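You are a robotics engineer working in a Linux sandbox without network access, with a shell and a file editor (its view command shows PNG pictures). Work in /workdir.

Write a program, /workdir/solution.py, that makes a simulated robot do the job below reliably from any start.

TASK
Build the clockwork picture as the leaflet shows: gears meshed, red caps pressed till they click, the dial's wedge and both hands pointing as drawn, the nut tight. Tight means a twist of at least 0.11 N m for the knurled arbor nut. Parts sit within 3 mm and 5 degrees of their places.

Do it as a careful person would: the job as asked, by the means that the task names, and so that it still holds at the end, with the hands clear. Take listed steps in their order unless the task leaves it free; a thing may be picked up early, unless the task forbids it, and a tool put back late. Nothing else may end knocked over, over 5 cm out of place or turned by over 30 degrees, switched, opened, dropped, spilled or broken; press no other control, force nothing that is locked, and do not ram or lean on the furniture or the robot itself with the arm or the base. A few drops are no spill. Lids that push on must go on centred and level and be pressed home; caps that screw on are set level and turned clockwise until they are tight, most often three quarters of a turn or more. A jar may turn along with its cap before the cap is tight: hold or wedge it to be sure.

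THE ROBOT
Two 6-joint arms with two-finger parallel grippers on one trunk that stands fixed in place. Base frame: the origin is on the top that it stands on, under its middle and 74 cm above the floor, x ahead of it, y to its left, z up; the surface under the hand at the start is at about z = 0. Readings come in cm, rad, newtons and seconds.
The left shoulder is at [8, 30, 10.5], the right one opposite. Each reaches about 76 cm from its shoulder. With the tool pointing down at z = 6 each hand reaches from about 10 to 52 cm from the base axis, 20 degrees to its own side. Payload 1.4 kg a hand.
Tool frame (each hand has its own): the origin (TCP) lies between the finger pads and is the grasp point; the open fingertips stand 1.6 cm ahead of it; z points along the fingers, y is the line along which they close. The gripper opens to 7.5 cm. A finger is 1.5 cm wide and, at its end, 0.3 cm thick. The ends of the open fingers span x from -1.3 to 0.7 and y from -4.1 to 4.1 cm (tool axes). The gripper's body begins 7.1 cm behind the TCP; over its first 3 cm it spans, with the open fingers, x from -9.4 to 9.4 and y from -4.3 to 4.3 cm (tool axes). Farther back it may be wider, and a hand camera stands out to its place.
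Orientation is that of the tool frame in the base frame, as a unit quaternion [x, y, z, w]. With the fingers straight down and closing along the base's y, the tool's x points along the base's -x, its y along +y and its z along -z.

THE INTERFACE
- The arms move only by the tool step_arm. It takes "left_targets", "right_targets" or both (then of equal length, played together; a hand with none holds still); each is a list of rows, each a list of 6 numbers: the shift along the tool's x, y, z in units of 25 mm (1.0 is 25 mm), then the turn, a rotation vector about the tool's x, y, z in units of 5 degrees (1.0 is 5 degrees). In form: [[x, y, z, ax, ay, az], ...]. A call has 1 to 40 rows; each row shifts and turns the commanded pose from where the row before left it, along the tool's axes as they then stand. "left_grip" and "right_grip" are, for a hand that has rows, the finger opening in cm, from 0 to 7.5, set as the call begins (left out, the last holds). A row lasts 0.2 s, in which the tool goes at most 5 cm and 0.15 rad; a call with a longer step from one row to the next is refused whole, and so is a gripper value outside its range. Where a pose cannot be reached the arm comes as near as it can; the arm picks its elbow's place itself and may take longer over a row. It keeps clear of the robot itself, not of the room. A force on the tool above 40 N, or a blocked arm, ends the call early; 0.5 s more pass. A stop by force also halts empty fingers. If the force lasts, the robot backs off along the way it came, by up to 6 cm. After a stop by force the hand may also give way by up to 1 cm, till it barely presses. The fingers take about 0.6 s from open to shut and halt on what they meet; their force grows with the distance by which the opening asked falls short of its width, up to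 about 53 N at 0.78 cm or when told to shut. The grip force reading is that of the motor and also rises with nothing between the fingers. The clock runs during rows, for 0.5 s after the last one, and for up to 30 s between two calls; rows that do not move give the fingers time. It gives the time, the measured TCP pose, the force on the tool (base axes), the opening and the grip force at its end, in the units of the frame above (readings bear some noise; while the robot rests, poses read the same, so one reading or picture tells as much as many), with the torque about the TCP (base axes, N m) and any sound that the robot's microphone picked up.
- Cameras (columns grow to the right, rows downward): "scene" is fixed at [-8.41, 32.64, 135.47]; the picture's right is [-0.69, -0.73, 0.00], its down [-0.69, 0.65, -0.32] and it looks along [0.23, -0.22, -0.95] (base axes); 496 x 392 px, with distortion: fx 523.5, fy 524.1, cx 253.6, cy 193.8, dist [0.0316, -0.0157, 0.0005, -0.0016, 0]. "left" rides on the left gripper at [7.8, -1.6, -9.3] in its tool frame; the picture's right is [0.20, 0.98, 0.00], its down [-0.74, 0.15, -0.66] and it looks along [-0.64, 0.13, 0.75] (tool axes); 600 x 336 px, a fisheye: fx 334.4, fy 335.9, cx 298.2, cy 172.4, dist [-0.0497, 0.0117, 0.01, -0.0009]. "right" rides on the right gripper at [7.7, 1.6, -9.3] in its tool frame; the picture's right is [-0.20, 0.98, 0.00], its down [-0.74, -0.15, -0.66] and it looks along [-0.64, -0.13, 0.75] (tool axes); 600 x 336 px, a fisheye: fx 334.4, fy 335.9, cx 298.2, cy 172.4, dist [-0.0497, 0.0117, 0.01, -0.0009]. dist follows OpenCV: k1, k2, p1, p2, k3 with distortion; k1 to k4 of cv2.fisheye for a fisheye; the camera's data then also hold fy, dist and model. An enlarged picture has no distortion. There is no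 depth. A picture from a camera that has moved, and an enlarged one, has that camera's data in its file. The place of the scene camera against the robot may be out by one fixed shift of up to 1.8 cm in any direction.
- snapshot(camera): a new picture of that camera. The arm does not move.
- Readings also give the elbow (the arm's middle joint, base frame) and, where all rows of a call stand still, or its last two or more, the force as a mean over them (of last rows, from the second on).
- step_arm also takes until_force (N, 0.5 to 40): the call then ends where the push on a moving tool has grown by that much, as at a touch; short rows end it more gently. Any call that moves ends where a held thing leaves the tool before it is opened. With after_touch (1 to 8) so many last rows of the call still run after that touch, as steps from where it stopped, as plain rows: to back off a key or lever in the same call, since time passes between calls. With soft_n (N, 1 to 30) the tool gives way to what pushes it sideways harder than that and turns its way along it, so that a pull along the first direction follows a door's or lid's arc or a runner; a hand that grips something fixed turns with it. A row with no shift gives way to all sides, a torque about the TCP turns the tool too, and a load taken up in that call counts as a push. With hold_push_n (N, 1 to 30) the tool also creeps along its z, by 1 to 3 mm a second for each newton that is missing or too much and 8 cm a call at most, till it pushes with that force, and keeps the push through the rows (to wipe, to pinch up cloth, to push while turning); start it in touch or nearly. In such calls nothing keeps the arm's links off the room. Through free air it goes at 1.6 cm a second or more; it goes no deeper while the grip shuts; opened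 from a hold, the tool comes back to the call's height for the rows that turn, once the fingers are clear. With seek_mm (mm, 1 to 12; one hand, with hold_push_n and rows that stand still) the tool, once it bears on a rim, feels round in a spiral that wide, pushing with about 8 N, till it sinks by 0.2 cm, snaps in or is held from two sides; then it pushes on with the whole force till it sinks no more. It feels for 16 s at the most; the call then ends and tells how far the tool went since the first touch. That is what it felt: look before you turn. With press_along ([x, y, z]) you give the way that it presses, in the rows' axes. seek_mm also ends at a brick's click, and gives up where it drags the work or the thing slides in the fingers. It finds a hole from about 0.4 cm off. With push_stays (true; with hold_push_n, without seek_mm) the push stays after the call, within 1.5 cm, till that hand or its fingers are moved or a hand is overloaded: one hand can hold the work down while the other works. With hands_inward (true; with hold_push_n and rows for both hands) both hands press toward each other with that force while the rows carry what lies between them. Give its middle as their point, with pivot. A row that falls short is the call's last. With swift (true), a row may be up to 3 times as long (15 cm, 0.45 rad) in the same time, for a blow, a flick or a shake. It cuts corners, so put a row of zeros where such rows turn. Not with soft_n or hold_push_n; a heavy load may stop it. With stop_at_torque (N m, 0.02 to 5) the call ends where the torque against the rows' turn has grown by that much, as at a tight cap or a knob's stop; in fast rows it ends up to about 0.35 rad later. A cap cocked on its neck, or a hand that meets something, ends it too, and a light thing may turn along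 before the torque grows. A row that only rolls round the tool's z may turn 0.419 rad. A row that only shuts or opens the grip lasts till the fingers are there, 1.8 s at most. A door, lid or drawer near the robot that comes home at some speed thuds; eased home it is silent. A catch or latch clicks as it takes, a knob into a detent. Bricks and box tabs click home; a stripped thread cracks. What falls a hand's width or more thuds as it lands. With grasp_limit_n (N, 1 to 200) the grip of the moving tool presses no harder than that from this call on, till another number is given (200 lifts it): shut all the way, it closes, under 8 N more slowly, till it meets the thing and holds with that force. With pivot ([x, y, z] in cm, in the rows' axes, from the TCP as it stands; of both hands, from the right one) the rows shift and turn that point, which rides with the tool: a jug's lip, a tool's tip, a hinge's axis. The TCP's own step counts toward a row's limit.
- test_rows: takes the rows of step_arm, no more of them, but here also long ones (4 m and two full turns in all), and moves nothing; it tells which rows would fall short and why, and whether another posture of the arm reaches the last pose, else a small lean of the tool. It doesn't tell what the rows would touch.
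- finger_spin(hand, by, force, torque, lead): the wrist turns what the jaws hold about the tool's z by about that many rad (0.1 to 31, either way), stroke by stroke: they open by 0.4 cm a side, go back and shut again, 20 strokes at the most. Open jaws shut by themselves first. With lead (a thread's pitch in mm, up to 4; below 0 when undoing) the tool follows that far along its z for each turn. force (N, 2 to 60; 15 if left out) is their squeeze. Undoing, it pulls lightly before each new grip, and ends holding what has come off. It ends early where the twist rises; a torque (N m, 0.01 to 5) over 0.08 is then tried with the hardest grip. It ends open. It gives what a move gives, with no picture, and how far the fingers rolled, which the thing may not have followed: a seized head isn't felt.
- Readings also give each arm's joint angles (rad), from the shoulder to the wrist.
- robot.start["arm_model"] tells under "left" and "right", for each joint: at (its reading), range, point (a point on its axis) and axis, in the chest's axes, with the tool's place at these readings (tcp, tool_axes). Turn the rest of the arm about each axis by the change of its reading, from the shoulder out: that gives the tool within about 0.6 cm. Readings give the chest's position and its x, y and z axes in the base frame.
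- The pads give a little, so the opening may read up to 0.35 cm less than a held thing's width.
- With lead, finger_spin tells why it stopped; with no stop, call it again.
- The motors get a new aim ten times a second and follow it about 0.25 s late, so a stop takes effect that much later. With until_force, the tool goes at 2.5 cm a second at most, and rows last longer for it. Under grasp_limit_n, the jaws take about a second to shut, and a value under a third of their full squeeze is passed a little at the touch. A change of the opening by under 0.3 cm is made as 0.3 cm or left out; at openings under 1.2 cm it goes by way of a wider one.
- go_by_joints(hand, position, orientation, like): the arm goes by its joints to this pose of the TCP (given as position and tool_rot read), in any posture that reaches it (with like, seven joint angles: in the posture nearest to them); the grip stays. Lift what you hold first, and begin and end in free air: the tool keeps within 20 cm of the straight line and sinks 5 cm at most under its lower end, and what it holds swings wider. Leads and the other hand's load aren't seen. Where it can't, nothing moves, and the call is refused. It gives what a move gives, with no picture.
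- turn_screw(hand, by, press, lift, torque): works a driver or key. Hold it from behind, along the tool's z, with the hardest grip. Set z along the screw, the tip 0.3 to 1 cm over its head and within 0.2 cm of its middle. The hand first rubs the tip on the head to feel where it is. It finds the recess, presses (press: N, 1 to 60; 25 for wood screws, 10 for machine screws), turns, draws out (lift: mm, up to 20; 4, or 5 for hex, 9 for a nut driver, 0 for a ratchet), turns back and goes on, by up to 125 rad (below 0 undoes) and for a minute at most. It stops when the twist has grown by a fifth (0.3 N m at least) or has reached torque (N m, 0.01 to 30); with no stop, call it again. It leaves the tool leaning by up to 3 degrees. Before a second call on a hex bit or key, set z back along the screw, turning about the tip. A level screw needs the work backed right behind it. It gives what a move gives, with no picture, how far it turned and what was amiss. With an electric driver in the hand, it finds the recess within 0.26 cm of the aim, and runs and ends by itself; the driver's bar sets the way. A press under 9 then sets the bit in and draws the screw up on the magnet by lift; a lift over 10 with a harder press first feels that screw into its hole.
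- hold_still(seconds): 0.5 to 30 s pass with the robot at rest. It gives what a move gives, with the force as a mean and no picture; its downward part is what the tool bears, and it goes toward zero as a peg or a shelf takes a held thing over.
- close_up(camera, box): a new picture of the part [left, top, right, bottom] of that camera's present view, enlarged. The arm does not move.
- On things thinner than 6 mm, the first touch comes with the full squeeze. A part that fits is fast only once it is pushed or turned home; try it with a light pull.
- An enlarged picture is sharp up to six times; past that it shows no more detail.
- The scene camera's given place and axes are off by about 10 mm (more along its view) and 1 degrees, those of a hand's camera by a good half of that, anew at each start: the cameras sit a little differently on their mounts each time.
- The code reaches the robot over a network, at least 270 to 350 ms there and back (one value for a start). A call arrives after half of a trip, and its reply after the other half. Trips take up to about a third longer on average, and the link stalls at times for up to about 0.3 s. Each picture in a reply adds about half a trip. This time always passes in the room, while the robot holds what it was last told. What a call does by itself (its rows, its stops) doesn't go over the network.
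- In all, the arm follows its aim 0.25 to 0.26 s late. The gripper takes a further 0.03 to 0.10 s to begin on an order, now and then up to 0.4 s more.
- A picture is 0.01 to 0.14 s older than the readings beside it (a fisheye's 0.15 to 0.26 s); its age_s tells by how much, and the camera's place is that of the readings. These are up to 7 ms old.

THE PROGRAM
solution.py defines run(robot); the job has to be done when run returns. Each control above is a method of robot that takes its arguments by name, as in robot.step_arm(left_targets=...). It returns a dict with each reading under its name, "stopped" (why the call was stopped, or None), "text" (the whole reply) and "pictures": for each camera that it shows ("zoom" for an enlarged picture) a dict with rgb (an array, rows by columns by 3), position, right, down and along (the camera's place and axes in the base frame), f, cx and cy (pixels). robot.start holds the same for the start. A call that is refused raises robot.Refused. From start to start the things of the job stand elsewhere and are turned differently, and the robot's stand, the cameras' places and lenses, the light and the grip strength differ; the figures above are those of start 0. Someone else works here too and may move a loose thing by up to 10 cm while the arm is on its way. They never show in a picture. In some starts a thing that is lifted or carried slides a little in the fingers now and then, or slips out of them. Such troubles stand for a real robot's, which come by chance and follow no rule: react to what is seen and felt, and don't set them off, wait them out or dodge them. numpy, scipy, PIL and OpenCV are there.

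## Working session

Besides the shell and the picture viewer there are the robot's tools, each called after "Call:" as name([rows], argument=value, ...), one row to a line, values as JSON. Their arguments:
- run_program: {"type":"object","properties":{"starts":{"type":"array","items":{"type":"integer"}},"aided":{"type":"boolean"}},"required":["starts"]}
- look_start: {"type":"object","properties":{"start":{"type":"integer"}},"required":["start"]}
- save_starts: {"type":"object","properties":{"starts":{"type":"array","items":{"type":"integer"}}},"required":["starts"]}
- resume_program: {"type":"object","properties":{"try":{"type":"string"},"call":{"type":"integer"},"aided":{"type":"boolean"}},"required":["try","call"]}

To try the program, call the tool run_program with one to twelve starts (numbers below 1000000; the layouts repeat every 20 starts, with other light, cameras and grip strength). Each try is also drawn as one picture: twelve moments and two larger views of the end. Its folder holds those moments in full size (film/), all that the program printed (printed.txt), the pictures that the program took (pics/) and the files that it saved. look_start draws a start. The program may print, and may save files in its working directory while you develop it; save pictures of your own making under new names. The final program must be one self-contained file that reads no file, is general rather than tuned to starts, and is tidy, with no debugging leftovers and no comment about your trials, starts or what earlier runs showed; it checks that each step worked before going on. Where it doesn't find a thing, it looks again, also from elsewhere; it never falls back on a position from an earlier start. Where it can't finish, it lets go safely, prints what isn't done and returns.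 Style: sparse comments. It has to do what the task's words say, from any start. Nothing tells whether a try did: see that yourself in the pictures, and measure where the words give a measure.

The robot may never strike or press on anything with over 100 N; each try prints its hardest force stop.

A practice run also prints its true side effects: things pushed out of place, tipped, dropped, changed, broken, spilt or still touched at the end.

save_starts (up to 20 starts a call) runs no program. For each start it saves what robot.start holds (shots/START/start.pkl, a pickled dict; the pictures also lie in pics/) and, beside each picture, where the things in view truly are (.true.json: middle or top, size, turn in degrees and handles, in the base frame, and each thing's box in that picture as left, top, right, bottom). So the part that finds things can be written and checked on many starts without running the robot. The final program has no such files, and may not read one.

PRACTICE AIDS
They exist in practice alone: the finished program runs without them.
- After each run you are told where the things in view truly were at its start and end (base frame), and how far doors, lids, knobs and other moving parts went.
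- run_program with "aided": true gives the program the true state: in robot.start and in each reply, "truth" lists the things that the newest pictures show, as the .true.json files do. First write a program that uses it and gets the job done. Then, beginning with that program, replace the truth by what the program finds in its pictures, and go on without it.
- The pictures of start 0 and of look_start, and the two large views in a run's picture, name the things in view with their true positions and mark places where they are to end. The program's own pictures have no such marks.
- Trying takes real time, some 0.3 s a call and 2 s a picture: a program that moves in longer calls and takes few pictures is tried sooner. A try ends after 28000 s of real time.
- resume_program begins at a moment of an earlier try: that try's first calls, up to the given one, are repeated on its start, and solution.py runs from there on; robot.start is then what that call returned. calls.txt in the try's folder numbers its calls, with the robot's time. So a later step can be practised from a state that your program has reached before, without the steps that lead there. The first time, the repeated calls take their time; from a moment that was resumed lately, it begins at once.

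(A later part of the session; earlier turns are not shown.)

Call:
run_program(starts=[0,1,3], aided=true)

```text
start 0: the program ran to its end; ended at 656 s after 365 calls; force stops 0; side effects: none; picture: runs/010_start0/film.png
truly, at the start (base frame, cm): painted slate with axles middle [29.1, 0.2, 2.6], turned -87.0 degrees; brass gear wheel middle [40.3, 30.7, 1.2], turned 85.0 degrees; silver gear wheel middle [17.0, 32.1, 0.8], turned 179.0 degrees; copper gear wheel middle [40.1, 40.7, 1.2], turned -28.0 degrees; black gear wheel middle [24.3, 24.3, 1.4], turned -26.0 degrees; blue gear wheel middle [24.3, 37.0, 1.4], turned -90.0 degrees; clock dial middle [30.1, -18.4, 1.1], turned 172.0 degrees; black hour hand middle [28.3, -41.8, 1.1], turned 130.0 degrees; blue minute hand middle [38.7, -38.8, 1.4], turned 103.0 degrees; red axle cap middle [20.7, -32.8, 1.3], turned 103.0 degrees; red axle cap middle [40.2, -32.0, 0.7], turned -179.0 degrees; red axle cap middle [27.9, -29.1, 1.3], turned -169.0 degrees; red axle cap middle [36.9, -26.7, 1.3], turned 95.0 degrees; knurled arbor nut middle [39.9, -18.7, 0.7], turned -147.0 degrees; gear wheel board middle [29.5, 29.5, 0.3], turned -90.0 degrees; clock parts board middle [29.5, -29.5, 0.3], turned -90.0 degrees
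truly, at the end (base frame, cm): painted slate with axles middle [29.1, 0.2, 2.6], turned -87.0 degrees; brass gear wheel middle [27.4, 9.1, 2.5], turned -22.0 degrees; silver gear wheel middle [24.7, 4.8, 2.5], turned 40.0 degrees; copper gear wheel middle [27.8, 1.5, 2.5], turned -176.0 degrees; black gear wheel middle [29.4, -2.4, 2.5], turned -70.0 degrees; blue gear wheel middle [27.1, -5.3, 2.5], turned 143.0 degrees; clock dial middle [30.1, -18.3, 1.1], turned 172.0 degrees; black hour hand middle [28.3, -41.8, 1.1], turned 130.0 degrees; blue minute hand middle [38.7, -38.8, 1.3], turned 102.0 degrees; red axle cap middle [24.7, 4.8, 4.0], turned -39.0 degrees; red axle cap middle [17.2, -41.9, 0.7], turned 66.0 degrees; red axle cap middle [16.3, -2.1, 0.7], turned -30.0 degrees; red axle cap middle [22.4, 0.9, 2.4], turned 157.0 degrees; red axle cap middle [27.4, 9.2, 4.0], turned -176.0 degrees; knurled arbor nut middle [39.9, -18.6, 0.7], turned -148.0 degrees; clock parts board middle [29.5, -29.5, 0.3], turned -90.0 degrees

start 1: the program ran to its end; ended at 587 s after 281 calls; force stops 0; side effects: none; picture: runs/010_start1/film.png
truly, at the start (base frame, cm): painted slate with axles middle [26.1, 14.4, 2.6], turned 170.0 degrees; brass gear wheel middle [38.0, 48.3, 1.4], turned -104.0 degrees; silver gear wheel middle [25.6, 41.7, 1.4], turned 5.0 degrees; copper gear wheel middle [25.1, 30.4, 1.4], turned -105.0 degrees; black gear wheel middle [39.5, 35.3, 1.3], turned -111.0 degrees; blue gear wheel middle [16.6, 48.2, 0.8], turned -116.0 degrees; clock dial middle [34.0, -6.7, 1.0], turned 98.0 degrees; black hour hand middle [33.4, -26.2, 1.1], turned -91.0 degrees; blue minute hand middle [28.0, -19.0, 1.1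], turned 64.0 degrees; red axle cap middle [27.8, -8.6, 1.3], turned -136.0 degrees; red axle cap middle [18.7, -23.1, 0.7], turned 84.0 degrees; red axle cap middle [20.4, -7.3, 1.3], turned 90.0 degrees; red axle cap middle [29.0, -27.9, 1.3], turned -68.0 degrees; red axle cap middle [18.7, -30.7, 0.7], turned 150.0 degrees; knurled arbor nut middle [38.3, -22.8, 1.2], turned 88.0 degrees; gear wheel board middle [29.5, 39.5, 0.3], turned -90.0 degrees
truly, at the end (base frame, cm): painted slate with axles middle [26.1, 14.4, 2.6], turned 170.0 degrees; brass gear wheel middle [35.2, 14.1, 2.5], turned -157.0 degrees; silver gear wheel middle [31.5, 17.6, 2.5], turned -63.0 degrees; copper gear wheel middle [27.6, 15.4, 2.5], turned -157.0 degrees; black gear wheel middle [39.5, 35.3, 1.3], turned -111.0 degrees; blue gear wheel middle [16.6, 48.2, 0.8], turned -116.0 degrees; clock dial middle [34.0, -6.7, 1.0], turned 98.0 degrees; black hour hand middle [33.4, -26.2, 1.1], turned -91.0 degrees; blue minute hand middle [28.0, -19.0, 1.1], turned 64.0 degrees; red axle cap middle [18.7, -23.1, 0.7], turned 84.0 degrees; red axle cap middle [29.0, -27.9, 1.3], turned -68.0 degrees; red axle cap middle [18.7, -30.7, 0.7], turned 150.0 degrees; knurled arbor nut middle [38.3, -22.8, 1.2], turned 88.0 degrees; napkin middle [25.0, -45.3, 2.0], its own corners [[24.1, -36.5, 0.1], [22.7, -43.5, 0.6], [24.0, -55.7, 0.1], [33.1, -39.4, 0.1]], 24% lying open; gear wheel board middle [29.5, 39.5, 0.3], turned -90.0 degrees; clock parts board middle [29.5, -19.5, 0.3], turned -90.0 degrees

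start 3: the program ran to its end; ended at 464 s after 247 calls; force stops 0; side effects: none; picture: runs/010_start3/film.png
truly, at the start (base frame, cm): painted slate with axles middle [24.2, 14.4, 2.6], turned -88.0 degrees; brass gear wheel middle [31.0, 52.7, 1.4], turned -117.0 degrees; silver gear wheel middle [8.4, 49.7, 0.8], turned 21.0 degrees; copper gear wheel middle [21.8, 35.2, 1.4], turned -69.0 degrees; black gear wheel middle [29.5, 37.2, 1.4], turned -124.0 degrees; blue gear wheel middle [19.6, 49.5, 1.4], turned 88.0 degrees; clock dial middle [27.9, -8.2, 1.1], turned 165.0 degrees; black hour hand middle [22.1, -19.4, 1.1], turned 102.0 degrees; blue minute hand middle [28.8, -17.7, 1.1], turned 70.0 degrees; red axle cap middle [20.4, -14.5, 1.3], turned 9.0 degrees; red axle cap middle [15.6, -13.2, 1.3], turned 43.0 degrees; red axle cap middle [31.8, -28.2, 0.7], turned -176.0 degrees; red axle cap middle [22.5, -25.9, 1.3], turned -135.0 degrees; red axle cap middle [21.7, -10.0, 1.3], turned -111.0 degrees; knurled arbor nut middle [34.9, -11.2, 0.7], turned 63.0 degrees; clockwork leaflet middle [49.7, 16.3, 13.3], turned -87.0 degrees
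truly, at the end (base frame, cm): painted slate with axles middle [24.2, 14.4, 2.6], turned -88.0 degrees; brass gear wheel middle [22.8, 23.4, 2.5], turned 173.0 degrees; silver gear wheel middle [20.0, 19.1, 2.5], turned -172.0 degrees; copper gear wheel middle [23.0, 15.7, 2.5], turned -155.0 degrees; black gear wheel middle [24.5, 11.8, 2.5], turned 141.0 degrees; blue gear wheel middle [22.1, 9.0, 2.5], turned 2.0 degrees; clock dial middle [27.9, -8.2, 1.1], turned 165.0 degrees; black hour hand middle [22.1, -19.4, 1.1], turned 102.0 degrees; blue minute hand middle [28.8, -17.7, 1.1], turned 70.0 degrees; red axle cap middle [20.4, -14.5, 1.3], turned 9.0 degrees; red axle cap middle [15.6, -13.2, 1.3], turned 43.0 degrees; red axle cap middle [31.8, -28.2, 0.7], turned -176.0 degrees; red axle cap middle [22.5, -25.9, 1.3], turned -135.0 degrees; red axle cap middle [21.7, -10.0, 1.3], turned -111.0 degrees; knurled arbor nut middle [34.9, -11.2, 0.7], turned 63.0 degrees; napkin middle [20.0, -40.3, 2.0], its own corners [[19.1, -31.5, 0.1], [17.7, -38.5, 0.6], [19.0, -50.7, 0.1], [28.1, -34.4, 0.1]], 24% lying open
```

```bash
cd /workdir/runs && sed -n '/===== brass/,/===== copper/p' 010_start0/log.txt | cut -c1-230
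```

```text
50 ===== brass gear
50 choose brass gear [(138, 'l', False), (78, 'l', True)]
51    step right 21 [25.31 -40.50 13.11] F [1.27 -0.76 0.38] 0.00  
52    step left 23 [41.45 30.52 6.64] F [-0.10 0.40 0.10] 3.50  
53 look brass gear 0.83 401.05 [40.43 30.14 1.26] [-0.31 -0.30 0.31] 7.38
53 choose brass gear [(133, 'l', False), (73, 'l', True)]
54    step left 30 [41.16 29.96 6.82] F [-0.50 -0.20 0.60] 3.50  
55 look brass gear 0.86 424.80 [40.25 30.20 1.28] [-0.18 0.06 0.02] 7.88
55 choose brass gear [(132, 'l', False), (72, 'l', True)]
56    step left 4 [40.32 29.80 4.39] F [0.50 -0.50 1.10] 3.50  
57 look brass gear 0.87 401.79 [40.37 30.15 1.25] [0.11 -0.05 -0.03] 7.86
58    step left 5 [40.53 29.85 3.02] F [1.00 -0.30 0.30] 3.50  
59    step left 2 [40.48 29.95 2.91] F [0.20 0.40 1.00] 3.50  
59 grasp miss [-0.01 -0.00 -0.01] 0.36
60    step left 4 [40.49 30.01 2.85] F [-0.37 -0.45 0.78] 1.61  
61    step left 4 [40.65 29.80 4.39] F [0.90 0.10 -2.20] 1.61  
62 load brass gear 0.86 323.32 [0.13 -0.01 2.45] d [-0.10 -0.01 -0.02] [-0.00 -0.11 0.67] axis [-10.03 -0.12]
63    step left 24 [27.09 9.24 7.63] F [-0.90 0.70 -1.20] 1.61  
64 sight 0.77 599.57 0.14
64 learn left [-0.10 0.11 -0.02] [-0.13 -0.01 -0.00] -> [-0.06 0.07 -0.01] [-0.12 -0.02 -0.01] [0.86 -0.84 0.80 -1.10 -0.06 -0.05] [28.65 -0.09] -89.17
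65 load brass gear 0.82 309.47 [0.13 -0.01 2.44] d [0.01 -0.00 -0.01] [0.01 -0.02 0.08] axis [-10.01 -0.13]
65 off [-0.21 -0.13 3.51] [-0.23 0.14 0.42]
66    step left 2 [27.14 9.03 6.79] F [0.50 1.10 -1.30] 1.61  
67    step left 2 [27.14 9.03 6.79] F [-0.20 -1.00 -2.00] 1.61  
68 sight 0.79 618.99 0.06
69 load brass gear 0.85 318.92 [0.13 -0.01 2.44] d [-0.00 -0.00 0.01] [-0.00 0.01 0.04] axis [-10.01 -0.13]
69 off [-0.01 -0.03 2.65] [-0.09 0.04 0.00]
70    step left 2 [27.23 8.99 6.79] F [0.40 -1.50 -0.50] 1.61  
71    step left 2 [27.24 9.00 6.78] F [-0.10 0.20 -0.30] 1.61  
72    step left 2 [27.10 9.05 6.70] F [1.40 -0.70 -1.00] 1.61  
73    step left 2 [27.12 9.05 6.77] F [0.50 0.30 -1.60] 1.61  
73 off [-0.03 -0.04 2.64] [0.12 -0.07 0.11]
73 off [-0.03 -0.04 2.64] [0.12 -0.07 0.11]
74    step left 12 [27.18 9.02 4.23] F [-0.40 -0.90 0.00] 1.61  
74 off [0.01 0.02 0.10] [0.31 -0.17 0.27]
75 sight 0.78 549.58 0.08
76 load brass gear 0.85 318.17 [0.13 -0.01 2.44] d [-0.00 0.00 0.00] [-0.05 -0.02 0.07] axis [-9.99 -0.19]
76 off [0.04 -0.02 0.10] [0.25 -0.18 -0.03]
77    step left 4 [27.15 9.06 4.19] F [0.15 -0.02 0.36] 2.81  
78    step left 5 [27.17 8.99 6.51] F [0.70 -0.90 -1.30] 2.81  
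79 sight 0.76 680.20 0.07
80 inspect brass gear 0.85 404.73 [0.01 -0.04 -0.00] [-0.06 0.05 -0.05]
80 ===== silver gear
80 choose silver gear [(61, 'l', False), (2, 'l', True)]
81    step left 26 [17.54 31.51 6.63] F [1.00 2.00 1.00] 3.51  
82 look silver gear 0.83 265.15 [17.02 31.84 0.50] [-0.55 0.14 -0.38] 0.76
82 choose silver gear [(61, 'l', False), (2, 'l', True)]
83    step left 5 [17.12 31.88 3.75] F [0.00 -0.40 0.80] 3.51  
84 look silver gear 0.71 218.68 [17.05 31.84 0.47] [0.02 0.00 -0.03] 0.64
85    step left 6 [16.99 31.81 2.06] F [-0.70 -0.90 0.50] 3.51  
86    step left 2 [16.97 31.82 2.03] F [0.00 -0.60 -0.10] 3.51  
87    step left 2 [17.15 31.83 2.07] F [-0.10 -0.20 -0.50] 3.51  
88    step left 2 [17.09 31.95 2.03] F [1.20 0.10 0.70] 3.51  
88 grasp miss [-0.12 -0.02 0.02] 0.23
89    step left 4 [17.09 31.87 2.03] F [-0.55 0.01 0.01] 1.67  
90    step left 4 [17.19 31.94 3.76] F [0.00 -0.30 -1.40] 1.67  
91 load silver gear 0.72 151.20 [0.10 -0.01 2.34] d [-0.01 -0.01 -0.02] [-0.16 0.15 0.22] axis [-0.01 -0.16]
92    step left 27 [24.35 4.52 7.52] F [-0.80 -0.30 0.70] 1.67  
93 sight 0.89 709.49 0.22
93 learn left [-0.11 0.08 -0.19] [0.07 -0.14 0.17] -> [-0.07 0.06 -0.13] [0.03 -0.13 0.13] [0.93 -0.68 0.73 -1.16 -0.03 0.03] [28.69 -0.17] -89.20
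94 load silver gear 0.82 171.61 [0.11 -0.01 2.31] d [0.01 -0.00 -0.02] [0.03 -0.03 0.02] axis [0.02 -0.12]
94 off [0.19 -0.20 3.35] [-0.10 0.20 0.23]
95    step left 2 [24.65 4.38 6.85] F [0.90 0.20 1.00] 1.67  
96    step left 2 [24.68 4.46 6.70] F [-0.10 -0.10 -1.00] 1.67  
97 sight 0.89 683.24 0.13
98 load silver gear 0.84 177.10 [0.12 -0.01 2.31] d [0.00 0.00 -0.01] [0.00 0.00 0.00] axis [0.02 -0.12]
98 off [0.05 -0.02 2.59] [-0.09 -0.02 -0.12]
99    step left 2 [24.68 4.46 6.70] F [-0.40 0.10 -1.20] 1.67  
100    step left 2 [24.72 4.41 6.74] F [0.70 -1.30 0.80] 1.67  
101    step left 2 [24.76 4.44 6.76] F [-0.90 1.10 -0.60] 1.67  
102    step left 2 [24.77 4.49 6.78] F [0.10 -1.40 0.50] 1.67  
102 off [-0.05 0.03 2.67] [0.12 0.08 -0.01]
102 off [-0.05 0.03 2.67] [0.12 0.08 -0.01]
103    step left 13 [24.55 4.61 5.78] F [-1.70 1.60 0.10] 1.67 stopped in row 9 (left hand): the force on the tool changed by as much as was asked; the commanded pose now lies on the row's line, as far along as the tool got stoppe
103 off [0.05 -0.19 1.67] [0.27 0.02 -0.12]
104 sight 0.90 655.54 0.08
105 load silver gear 0.83 175.05 [0.12 -0.01 2.31] d [-0.00 0.00 0.00] [-0.02 -0.01 -0.00] axis [0.03 -0.14]
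105 off [-0.01 -0.21 1.69] [0.33 -0.03 -0.04]
106    step left 10 [24.49 4.56 5.74] F [0.39 -0.50 8.27] 1.67  the left tool went since the first touch: [0.0, 0.01, 0.0]
107 sight 0.91 653.08 0.11
108 load silver gear 0.83 174.94 [0.11 -0.01 2.31] d [-0.00 0.00 -0.00] [-0.00 -0.18 0.00] axis [0.21 -0.14]
108 off [-0.01 -0.22 1.68] [0.39 -0.33 -0.37]
109    step left 4 [24.49 4.58 5.80] F [0.12 0.28 0.32] 2.77  
110    step left 5 [24.49 4.60 7.79] F [0.00 0.10 -0.40] 2.77  
111 sight 0.84 739.73 0.10
112 inspect silver gear 0.74 216.29 [-0.01 -0.03 0.04] [-0.10 -0.09 -0.54]
112 ===== copper gear
```

View /workdir/runs/010_start0/film.png

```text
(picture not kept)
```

```bash
cd /workdir/runs && sed -n '/===== cap/,$p' 010_start0/log.txt | grep -v 'scan\|learn' | sed 's/; the commanded.*//; s/(right hand): the force on the tool changed by as much as was asked//' | cut -c1-200 | head -230
```

```text
201 ===== cap
201 choose cap [(62, 'r', False), (4, 'r', True)]
202    step left 26 [25.02 40.73 12.99] F [0.60 0.83 0.67] 2.79  
203    step right 10 [35.70 -27.11 6.23] F [-0.20 -0.20 0.30] 2.79  
204 look cap 0.75 96.91 [35.60 -27.57 1.01] [-0.11 -0.41 0.06] 1.75
204 choose cap [(62, 'r', False), (4, 'r', True)]
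205    step right 5 [35.58 -27.50 3.86] F [-0.10 -0.70 0.00] 2.79  
206 look cap 0.68 88.58 [35.59 -27.58 1.05] [-0.01 -0.01 0.04] 2.31
207    step right 5 [35.56 -27.52 2.22] F [0.30 -0.80 0.60] 2.79  
207 grasp miss [0.01 -0.02 -0.03] 0.25
208    step right 4 [35.52 -27.61 2.18] F [0.32 0.24 0.43] 1.48  
209    step right 4 [35.60 -27.54 3.80] F [-0.30 0.80 -0.70] 1.48  
210 load cap 0.70 45.00 [0.16 0.01 1.76] d [0.17 0.01 -0.12] [-1.84 3.78 0.00] axis [-3.92 -1.84]
211    step right 20 [27.46 8.65 6.62] F [0.70 1.50 0.30] 1.48  
212 sight 0.74 278.43 0.60
213 load cap 0.75 47.87 [0.08 -0.03 1.84] d [-0.08 -0.04 0.08] [2.43 -2.62 -0.08] axis [-1.31 0.59]
213 off [-0.32 -0.16 0.99] [-2.46 3.17 -0.24]
214    step right 2 [27.73 8.74 6.28] F [1.60 2.80 0.80] 1.48  
215    step right 2 [27.66 8.89 6.53] F [-0.60 -2.50 0.30] 1.48  
216 sight 0.75 273.09 0.11
217 load cap 0.77 49.85 [0.08 -0.02 1.83] d [0.00 0.00 -0.01] [0.10 -0.15 -0.00] axis [-1.17 0.69]
217 off [0.02 -0.17 1.30] [-1.04 -0.14 0.15]
218    step right 2 [27.52 8.92 6.34] F [-0.10 -0.60 1.10] 1.48  
219    step right 2 [27.51 8.80 6.15] F [-2.00 -2.90 -1.50] 1.48  
220 sight 0.75 252.09 0.12
221 load cap 0.74 47.78 [0.10 -0.02 1.81] d [0.01 0.00 -0.02] [0.11 -0.07 -0.00] axis [-1.09 0.80]
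221 off [0.01 0.10 1.00] [0.24 0.41 0.07]
222    step right 2 [27.52 8.74 6.11] F [2.20 4.20 0.30] 1.48  
223    step right 2 [27.59 8.77 6.11] F [1.90 2.50 0.50] 1.48  
224    step right 2 [27.57 8.83 6.21] F [0.00 0.70 -1.70] 1.48  
225    step right 2 [27.60 8.84 6.29] F [-1.00 -0.60 -0.30] 1.48  
225 off [0.07 0.00 1.14] [-0.09 -0.05 -0.15]
225 off [0.07 0.00 1.14] [-0.09 -0.05 -0.15]
226    step right 6 [27.58 8.80 5.28] F [1.40 1.90 5.20] 1.48  
226 off [0.02 0.01 0.13] [-0.09 -0.06 -0.15]
227 sight 0.75 230.19 0.08
228 load cap 0.72 46.28 [0.08 -0.02 1.83] d [-0.01 -0.00 0.02] [-0.09 0.15 0.00] axis [-1.25 0.72]
228 off [-0.05 -0.05 0.08] [0.24 -0.14 -0.32]
229    step right 10 [27.44 8.88 5.13] F [1.08 0.88 9.81] 1.46 stopped in row 10 (right hand): it sank and bears again, or is held from two sides
230 sight 0.74 223.90 0.16
231 load cap 0.66 44.07 [0.23 0.03 1.65] d [0.15 0.06 -0.18] [-0.95 0.17 0.02] axis [-1.42 -0.23]
231 off [0.02 0.11 0.15] [0.85 -2.04 -0.64]
232    step right 4 [27.38 8.84 4.99] F [0.52 0.60 1.50] 2.56  
233    step right 5 [27.44 8.95 7.55] F [-1.80 -3.30 0.00] 2.56  
234 sight 0.76 306.87 0.04
235 inspect cap 0.72 93.10 [-0.01 0.01 0.05] [-0.47 0.18 0.00]
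235 ===== cap
235 choose cap [(61, 'r', False), (1, 'r', True)]
236    step right 22 [26.14 -29.46 6.33] F [0.00 -0.70 0.40] 2.87  
237 look cap 0.64 83.39 [26.66 -29.83 0.92] [0.36 -0.63 -0.05] 2.83
237 choose cap [(61, 'r', False), (1, 'r', True)]
238    step right 12 [26.90 -29.52 6.06] F [-0.40 0.30 0.50] 2.87  
239 look cap 0.69 89.09 [26.68 -29.80 0.89] [0.02 0.04 -0.03] 3.43
239 choose cap [(62, 'r', False), (2, 'r', True)]
240    step right 4 [26.77 -29.70 3.74] F [0.20 -0.10 1.00] 2.87  
241 look cap 0.65 85.40 [26.67 -29.73 0.96] [-0.01 0.07 0.07] 3.33
242    step right 5 [26.73 -29.65 2.14] F [0.80 0.40 1.70] 2.87  
243    step right 2 [26.73 -29.68 2.13] F [1.20 1.00 3.70] 2.87  
243 grasp miss [-0.01 -0.02 -0.01] 0.26
244    step right 4 [26.78 -29.77 2.12] F [1.21 0.64 4.40] 1.48  
245    step right 4 [26.83 -29.73 3.70] F [-0.60 0.40 0.00] 1.48  
246 load cap 0.69 45.15 [0.06 -0.01 1.77] d [0.06 -0.01 -0.10] [-0.28 -0.87 -0.00] axis [0.96 -0.28]
247    step right 20 [24.99 4.39 6.96] F [0.30 -0.50 1.50] 1.48  
248 sight 0.80 306.84 0.15
249 load cap 0.69 44.07 [0.05 -0.03 1.78] d [-0.01 -0.02 0.01] [1.64 -1.38 0.03] axis [2.34 1.36]
249 off [0.11 -0.37 1.81] [-1.54 -2.05 0.05]
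250    step right 2 [24.81 4.66 6.10] F [-1.00 -3.50 -1.40] 1.48  
251    step right 2 [24.74 4.57 6.04] F [1.30 1.60 0.40] 1.48  
252 sight 0.80 308.09 0.09
253 load cap 0.73 47.73 [0.08 -0.02 1.73] d [0.03 0.01 -0.05] [0.44 0.02 0.02] axis [2.32 1.80]
253 off [0.04 -0.02 0.90] [-0.61 -0.15 -0.28]
254    step right 2 [24.76 4.54 6.25] F [-1.50 -0.80 -0.70] 1.48  
255    step right 2 [24.65 4.49 6.14] F [0.80 1.50 0.90] 1.48  
256    step right 2 [24.68 4.67 6.27] F [-0.30 -1.50 -0.20] 1.48  
257    step right 2 [24.69 4.48 6.09] F [0.50 2.20 0.00] 1.48  
257 off [-0.07 -0.02 0.95] [0.20 0.10 -0.01]
257 off [-0.07 -0.02 0.95] [0.20 0.10 -0.01]
258    step right 6 [24.59 4.35 5.64] F [1.50 3.00 11.60] 1.48  
258 off [-0.23 -0.05 0.50] [0.14 -0.12 -0.00]
259 sight 0.80 297.20 0.15
260 load cap 0.71 45.73 [0.07 -0.02 1.75] d [-0.01 -0.00 0.02] [-0.59 -0.07 -0.03] axis [2.39 1.21]
260 off [-0.27 -0.06 0.65] [0.96 0.03 0.00]
261    step right 10 [24.48 4.35 5.66] F [0.22 0.19 8.68] 1.48  the right tool went since the first touch: [0.0, -0.02, 0.01]
262 sight 0.80 298.28 0.12
263 load cap 0.73 46.67 [0.05 -0.03 1.77] d [-0.02 -0.01 0.02] [0.46 -0.20 0.02] axis [2.60 1.67]
263 off [-0.35 -0.10 0.63] [0.15 0.54 -1.16]
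264    step right 4 [24.65 4.56 5.21] F [-0.43 -0.91 1.15] 2.58  
265    step right 5 [24.65 4.73 7.59] F [-1.30 0.00 -0.20] 2.58  
266 sight 0.74 306.92 0.17
267 inspect cap 0.26 33.73 [-0.58 -0.02 0.95] [5.68 6.04 0.00]
267 SETBACK the cap is not home
267 choose cap [(63, 'l', False), (6, 'l', True), (63, 'r', False), (5, 'r', True)]
268    step right 16 [24.92 3.95 10.00] F [1.30 2.30 0.30] 2.89  
269 look cap 0.63 79.25 [23.96 4.70 4.78] [-0.20 0.64 -0.25] 2.31
269 choose cap [(61, 'l', False), (2, 'l', True), (62, 'r', False), (5, 'r', True)]
270    step right 25 [25.16 -40.34 12.71] F [1.37 -0.37 0.74] 2.89  
271    step left 18 [23.78 4.69 10.07] F [-0.40 -0.40 -0.30] 2.79  
272 look cap 0.25 25.56 [26.34 3.32 4.75] [2.38 -1.37 -0.03] 32.48
272 SETBACK the cap is not where it was
272 choose cap [(61, 'r', False), (1, 'r', True)]
273    step left 19 [25.19 40.54 12.72] F [0.81 1.10 0.44] 2.79  
274    step right 8 [18.92 -32.91 6.05] F [-0.10 0.30 -0.20] 2.89  
275 look cap 0.64 83.76 [19.21 -33.48 0.92] [0.25 -0.71 0.07] 2.00
275 choose cap [(63, 'r', False), (3, 'r', True)]
276    step right 4 [19.29 -33.44 3.78] F [0.10 0.80 -0.10] 2.89  
277 look cap 0.65 84.89 [19.16 -33.44 0.98] [-0.04 0.04 0.06] 1.70
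278    step right 5 [19.06 -33.54 2.15] F [-0.10 0.00 1.30] 2.89  
279    step right 2 [19.09 -33.50 2.12] F [0.20 -0.90 3.50] 2.89  
280    step right 2 [19.10 -33.50 2.11] F [-0.90 -1.40 4.70] 2.87  
281    step right 2 [19.21 -33.46 2.13] F [-0.80 0.80 -0.40] 2.89  
281 grasp miss [-0.01 0.01 -0.00] 0.32
282    step right 4 [19.32 -33.39 2.12] F [-0.04 -0.52 0.02] 1.43  
283    step right 4 [19.50 -33.47 3.82] F [-0.80 -0.80 -1.10] 1.43  
284 load cap 0.76 46.84 [0.13 0.00 1.76] d [0.12 0.00 -0.09] [-2.51 0.46 -0.01] axis [-0.26 -2.51]
285    step right 40 [24.84 4.26 7.29] F [-0.40 0.30 0.80] 1.43  
286    step right 1 [24.83 4.26 7.29] F [-0.21 0.16 0.68] 1.43  
287 sight 0.76 238.36 0.28
288 load cap 0.69 42.56 [0.13 -0.02 1.73] d [0.01 -0.02 -0.04] [3.31 -2.22 0.08] axis [1.96 0.80]
288 off [0.17 0.41 2.17] [-2.71 2.96 -0.72]
289    step right 2 [24.33 4.55 6.08] F [-0.30 -1.50 -1.00] 1.43  
290    step right 2 [24.46 4.59 6.01] F [-0.30 0.70 0.80] 1.43  
291 sight 0.76 245.34 0.09
292 load cap 0.74 45.00 [0.13 -0.01 1.73] d [-0.00 0.00 0.00] [-0.24 -0.02 -0.01] axis [1.98 0.56]
292 off [-0.15 0.07 0.86] [0.33 -0.08 0.09]
293    step right 2 [24.44 4.45 6.17] F [1.10 1.50 0.30] 1.43  
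294    step right 2 [24.38 4.29 6.16] F [0.70 1.40 -0.70] 1.43  
295 sight 0.75 235.00 0.10
296 load cap 0.72 45.45 [0.13 -0.02 1.73] d [-0.00 -0.00 0.00] [0.21 -0.03 0.01] axis [2.02 0.77]
296 off [0.13 -0.05 0.99] [-0.01 -0.24 -0.10]
297    step right 2 [24.44 4.41 6.26] F [-1.00 -1.70 -1.00] 1.43  
298    step right 2 [24.43 4.41 6.21] F [-0.40 1.00 0.50] 1.43  
299 sight 0.77 240.80 0.05
300 load cap 0.74 45.90 [0.13 -0.02 1.73] d [0.00 -0.00 0.00] [0.15 0.39 0.01] axis [1.62 0.92]
300 off [0.00 -0.08 1.03] [0.24 0.16 0.20]
301    step right 2 [24.54 4.40 6.21] F [-0.50 -0.10 -1.40] 1.43  
301 off [-0.02 0.03 1.02] [0.22 0.16 0.20]
301 off [-0.02 0.03 1.02] [0.22 0.16 0.20]
302    step right 6 [24.50 4.38 5.21] F [0.00 -0.50 3.30] 1.43  
302 off [0.01 -0.01 0.03] [0.21 0.39 0.32]
303 sight 0.76 216.17 0.09
304 load cap 0.68 42.60 [0.14 -0.02 1.73] d [0.01 -0.00 -0.00] [0.37 0.34 0.02] axis [1.28 1.29]
304 off [-0.01 0.03 0.12] [0.55 0.88 0.26]
305    step right 10 [24.46 4.35 5.08] F [-2.52 0.21 10.26] 1.43 stopped in row 9 (right hand): it sank and bears again, or is held from two sides
306 sight 0.75 213.20 0.05
307 load cap 0.66 44.52 [0.27 0.02 1.55] d [0.13 0.04 -0.18] [-0.72 -0.28 -0.02] axis [1.56 0.57]
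307 off [0.03 0.13 0.18] [1.10 0.41 0.69]
308    step right 4 [24.55 4.41 4.97] F [-1.04 -1.32 0.05] 2.62  
309    step right 5 [24.54 4.29 7.26] F [-0.10 -0.10 -1.10] 2.62  
310 sight 0.75 282.59 0.11
311 inspect cap 0.64 83.32 [0.04 0.12 0.20] [0.56 -0.79 0.00]
311 SETBACK the cap is not home
311 choose cap [(60, 'l', False), (1, 'l', True), (61, 'r', False), (3, 'r', True)]
312    step right 36 [25.35 -40.63 12.98] F [0.49 -0.28 0.25] 2.62  
313    step left 18 [24.63 4.45 9.68] F [-0.10 -0.30 1.40] 2.79  
314 look cap 0.72 92.36 [24.61 4.30 3.97] [-0.16 -0.02 -0.38] 0.52
314 choose cap [(61, 'l', False), (2, 'l', True), (61, 'r', False), (1, 'r', True)]
315    step left 19 [25.46 40.49 12.91] F [0.25 0.24 -0.16] 2.79  
316    step right 24 [24.79 4.50 9.35] F [1.40 1.50 1.30] 2.62  
317 look cap 0.49 64.71 [24.12 4.10 4.80] [-0.50 -0.20 0.83] 60.97
317 SETBACK the cap is not where it was
317 choose cap [(62, 'r', False), (2, 'r', True)]
318    step right 26 [39.08 -32.98 5.41] F [0.30 -0.40 0.40] 2.62  
319 look cap 0.69 89.79 [38.64 -33.14 0.11] [-0.43 -0.32 -0.08] 2.20
319 choose cap [(62, 'r', False), (2, 'r', True)]
320    step right 4 [38.60 -33.25 2.83] F [0.50 -0.20 1.10] 2.62  
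321 look cap 0.67 88.34 [38.61 -33.26 0.18] [-0.02 -0.12 0.07] 2.04
322    step right 5 [38.67 -33.19 1.79] F [-1.60 -1.80 11.40] 2.62  
323    step right 2 [38.60 -33.17 1.70] F [0.00 -3.00 21.10] 2.62  
324    step right 2 [38.51 -33.14 1.55] F [-1.10 -4.60 24.70] 2.62  
325    step right 2 [38.41 -33.11 1.45] F [-0.50 -3.40 26.90] 2.62  
325 grasp miss [0.19 -0.20 -0.12] 0.68
326    step right 4 [38.03 -33.13 1.44] F [-1.91 -3.81 26.91] 1.48  
327    step right 4 [38.59 -33.56 2.12] F [-1.10 0.30 -0.50] 1.48  
328 load cap 0.71 51.25 [0.01 0.03 2.19] d [0.22 0.03 0.23] [-4.43 -0.24 -0.05] axis [0.91 -4.42]
329    step right 30 [24.79 4.46 6.88] F [0.40 0.10 4.30] 1.48  
330 sight 0.77 280.70 0.07
331 load cap 0.61 43.50 [0.10 0.00 2.17] d [0.10 -0.03 -0.03] [2.46 5.91 -0.42] axis [-5.00 -1.95]
331 off [-0.25 -0.03 1.39] [6.26 2.73 -0.20]
332    step right 3 [24.73 4.29 6.76] F [0.40 2.40 8.40] 1.48  
333    step right 2 [24.68 4.31 6.71] F [1.40 2.10 11.40] 1.48  
334 sight 0.75 298.62 0.21
335 load cap 0.49 34.03 [0.23 0.05 2.00] d [0.13 0.05 -0.17] [-2.22 2.23 0.12] axis [-7.21 -4.16]
335 off [-0.20 0.12 1.48] [1.83 -1.47 0.10]
336    step right 2 [24.45 4.34 6.61] F [-0.10 -1.60 16.80] 1.48  
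337    step right 2 [24.42 4.32 6.52] F [0.60 0.00 24.20] 1.48  
338 sight 0.74 296.23 0.23
339 load cap 0.53 36.70 [0.18 0.02 2.09] d [-0.05 -0.03 0.08] [1.78 0.67 -0.27] axis [-7.89 -2.37]
339 off [-0.22 0.07 1.41] [0.48 2.16 0.30]
340    step right 2 [24.49 4.14 6.39] F [0.70 -0.80 26.30] 1.48  
341    step right 2 [24.36 4.18 6.21] F [-0.10 -2.60 27.60] 1.48  
342 sight 0.75 281.17 0.35
343 load cap 0.49 30.69 [0.18 0.03 2.08] d [0.00 0.01 -0.00] [-2.00 1.04 0.24] axis [-8.90 -4.38]
343 off [-0.21 0.06 1.39] [0.72 -1.45 -0.25]
344    step right 2 [24.24 4.21 5.96] F [0.40 -1.70 28.30] 1.48  
345    step right 2 [24.23 4.23 5.93] F [1.20 -3.30 29.20] 1.48  
346 sight 0.75 297.47 0.26
347 load cap 0.50 29.06 [0.21 0.03 2.07] d [0.02 0.00 -0.01] [1.17 2.35 -0.37] axis [-11.23 -3.17]
347 off [-0.19 0.05 1.39] [2.25 1.46 0.29]
348    step right 2 [24.20 4.21 5.74] F [-0.30 -3.00 33.90] 1.48  
349    step right 2 [24.23 4.24 5.52] F [0.50 -4.30 33.30] 1.46  
350 sight 0.75 301.26 0.07
351 load cap 0.49 47.51 [0.49 0.24 3.01] d [0.28 0.21 0.93] [0.81 2.91 -0.33] axis [-14.07 -2.30]
351 off [-0.00 0.06 0.06] [2.73 0.91 -0.31]
352    step right 2 [24.28 4.30 6.06] F [1.50 -3.00 25.80] 1.46  
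353    step right 2 [24.32 4.37 6.18] F [1.10 -4.20 20.60] 1.46  
353 SETBACK the cap does not line up
353 halfway 14.41 True 1919 11.76 [23.91 1.14 3.04 0.00 -0.04 -0.25]
354    step right 9 [15.43 -7.66 7.79] F [0.58 0.92 0.22] 1.46  
355 halfway 14.41 True 2036 1.93 [33.01 1.29 3.04 0.18 0.00 -0.25]
356    step right 7 [14.76 1.76 8.63] F [-0.35 -1.30 -0.66] 1.46  
357 halfway 14.41 True 2069 0.99 [29.48 1.22 3.04 0.00 -0.04 -0.25]
358    step right 5 [16.06 -2.42 8.52] F [0.48 1.74 0.18] 1.46  
359 halfway 14.41 True 2117 0.92 [29.48 1.22 3.04 0.00 -0.04 -0.25]
360 load cap 0.75 44.88 [0.20 -0.01 1.75] d [-0.29 -0.25 -1.26] [1.85 0.86 -0.51] axis [-14.92 -0.38]
361    step right 5 [16.04 -2.18 4.38] F [-0.50 0.30 0.60] 1.46  
362    step right 10 [16.01 -2.39 2.64] F [0.00 -0.70 0.10] 1.46  
363    step right 4 [16.03 -2.41 2.59] F [-0.43 -0.68 0.23] 2.56  
364    step right 5 [16.13 -2.34 5.02] F [0.80 1.30 -0.90] 2.56  
364 FAILED cap
365    step right 22 [25.33 -40.73 13.04] F [0.03 -0.27 -0.30] 2.56  
```

```bash
cd /workdir/runs && grep -n 'SETBACK\|=====\|FAILED\|halfway\|inspect' 010_start1/log.txt 010_start3/log.txt | cut -c1-200; grep -A14 '===== cap' 010_start3/log.txt | cut -c1-200
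```

```text
010_start1/log.txt:82:55 ===== brass gear
010_start1/log.txt:136:97 inspect brass gear 0.10 46.54 [-0.10 -0.35 0.99] [-2.20 -3.64 -2.78]
010_start1/log.txt:137:97 SETBACK the brass gear is not home
010_start1/log.txt:175:125 inspect brass gear 0.77 352.52 [-0.04 -0.01 -0.00] [-0.08 0.02 0.08]
010_start1/log.txt:176:125 ===== silver gear
010_start1/log.txt:226:161 inspect silver gear 0.73 220.33 [-0.02 -0.04 0.03] [-0.04 0.03 0.81]
010_start1/log.txt:227:161 ===== copper gear
010_start1/log.txt:275:197 inspect copper gear 0.77 300.73 [-0.05 -0.04 0.02] [-0.05 0.06 -0.24]
010_start1/log.txt:276:197 ===== black gear
010_start1/log.txt:417:262 SETBACK no loose black gear was found
010_start1/log.txt:458:280 SETBACK the black gear is out of reach
010_start1/log.txt:460:280 SETBACK the black gear is out of reach
010_start1/log.txt:462:280 SETBACK the black gear is out of reach
010_start1/log.txt:464:280 SETBACK the black gear is out of reach
010_start1/log.txt:465:280 FAILED black gear
010_start3/log.txt:63:48 ===== brass gear
010_start3/log.txt:108:83 inspect brass gear 0.80 368.80 [-0.03 -0.02 0.00] [-0.02 0.01 0.06]
010_start3/log.txt:109:83 ===== silver gear
010_start3/log.txt:146:110 inspect silver gear 0.77 211.57 [0.03 0.00 0.00] [-0.08 0.04 -0.20]
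010_start3/log.txt:147:110 ===== copper gear
010_start3/log.txt:189:141 inspect copper gear 0.80 316.14 [-0.02 0.00 0.01] [-0.11 0.02 0.69]
010_start3/log.txt:190:141 ===== black gear
010_start3/log.txt:247:180 inspect black gear 0.66 152.68 [-0.06 -0.03 0.04] [-0.14 -0.01 0.21]
010_start3/log.txt:248:180 ===== blue gear
010_start3/log.txt:284:206 inspect blue gear 0.84 274.97 [-0.05 0.01 0.01] [-0.05 -0.04 -0.09]
010_start3/log.txt:285:206 ===== cap
010_start3/log.txt:299:214 SETBACK no grasp on the cap was settled
010_start3/log.txt:313:222 SETBACK no grasp on the cap was settled
010_start3/log.txt:327:230 SETBACK no grasp on the cap was settled
010_start3/log.txt:341:238 SETBACK no grasp on the cap was settled
010_start3/log.txt:355:246 SETBACK no grasp on the cap was settled
010_start3/log.txt:356:246 FAILED cap
206 ===== cap
206 choose cap [(63, 'l', False), (3, 'l', True), (62, 'r', False), (1002, 'r', True)]
207    step left 12 [21.24 -10.18 6.35] F [-0.90 2.40 -0.90] 2.85  stops so far: 1
208 look cap 0.71 92.65 [21.89 -10.24 1.55] [0.66 -0.42 0.64] 1.28
208 choose cap [(62, 'l', False), (2, 'l', True), (61, 'r', False), (1001, 'r', True)]
209    step left 16 [22.02 -10.06 6.73] F [0.50 0.00 0.00] 2.85  stops so far: 1
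210 look cap 0.66 85.42 [21.93 -10.15 1.53] [0.05 0.09 -0.02] 2.05
210 choose cap [(61, 'l', False), (2, 'l', True), (61, 'r', False), (1001, 'r', True)]
211    step left 25 [22.04 -9.98 6.64] F [-0.30 0.10 0.20] 2.85  stops so far: 1
212 look cap 0.71 92.15 [21.77 -10.29 1.59] [-0.17 -0.14 0.06] 0.93
212 choose cap [(61, 'l', False), (1, 'l', True), (61, 'r', False), (1001, 'r', True)]
213    step left 15 [21.68 -10.31 6.71] F [-0.60 2.00 0.90] 2.85  stops so far: 1
214 look cap 0.70 90.27 [21.97 -10.22 1.54] [0.20 0.08 -0.05] 1.46
214 choose cap [(62, 'l', False), (2, 'l', True), (61, 'r', False), (1001, 'r', True)]
214 SETBACK no grasp on the cap was settled
```

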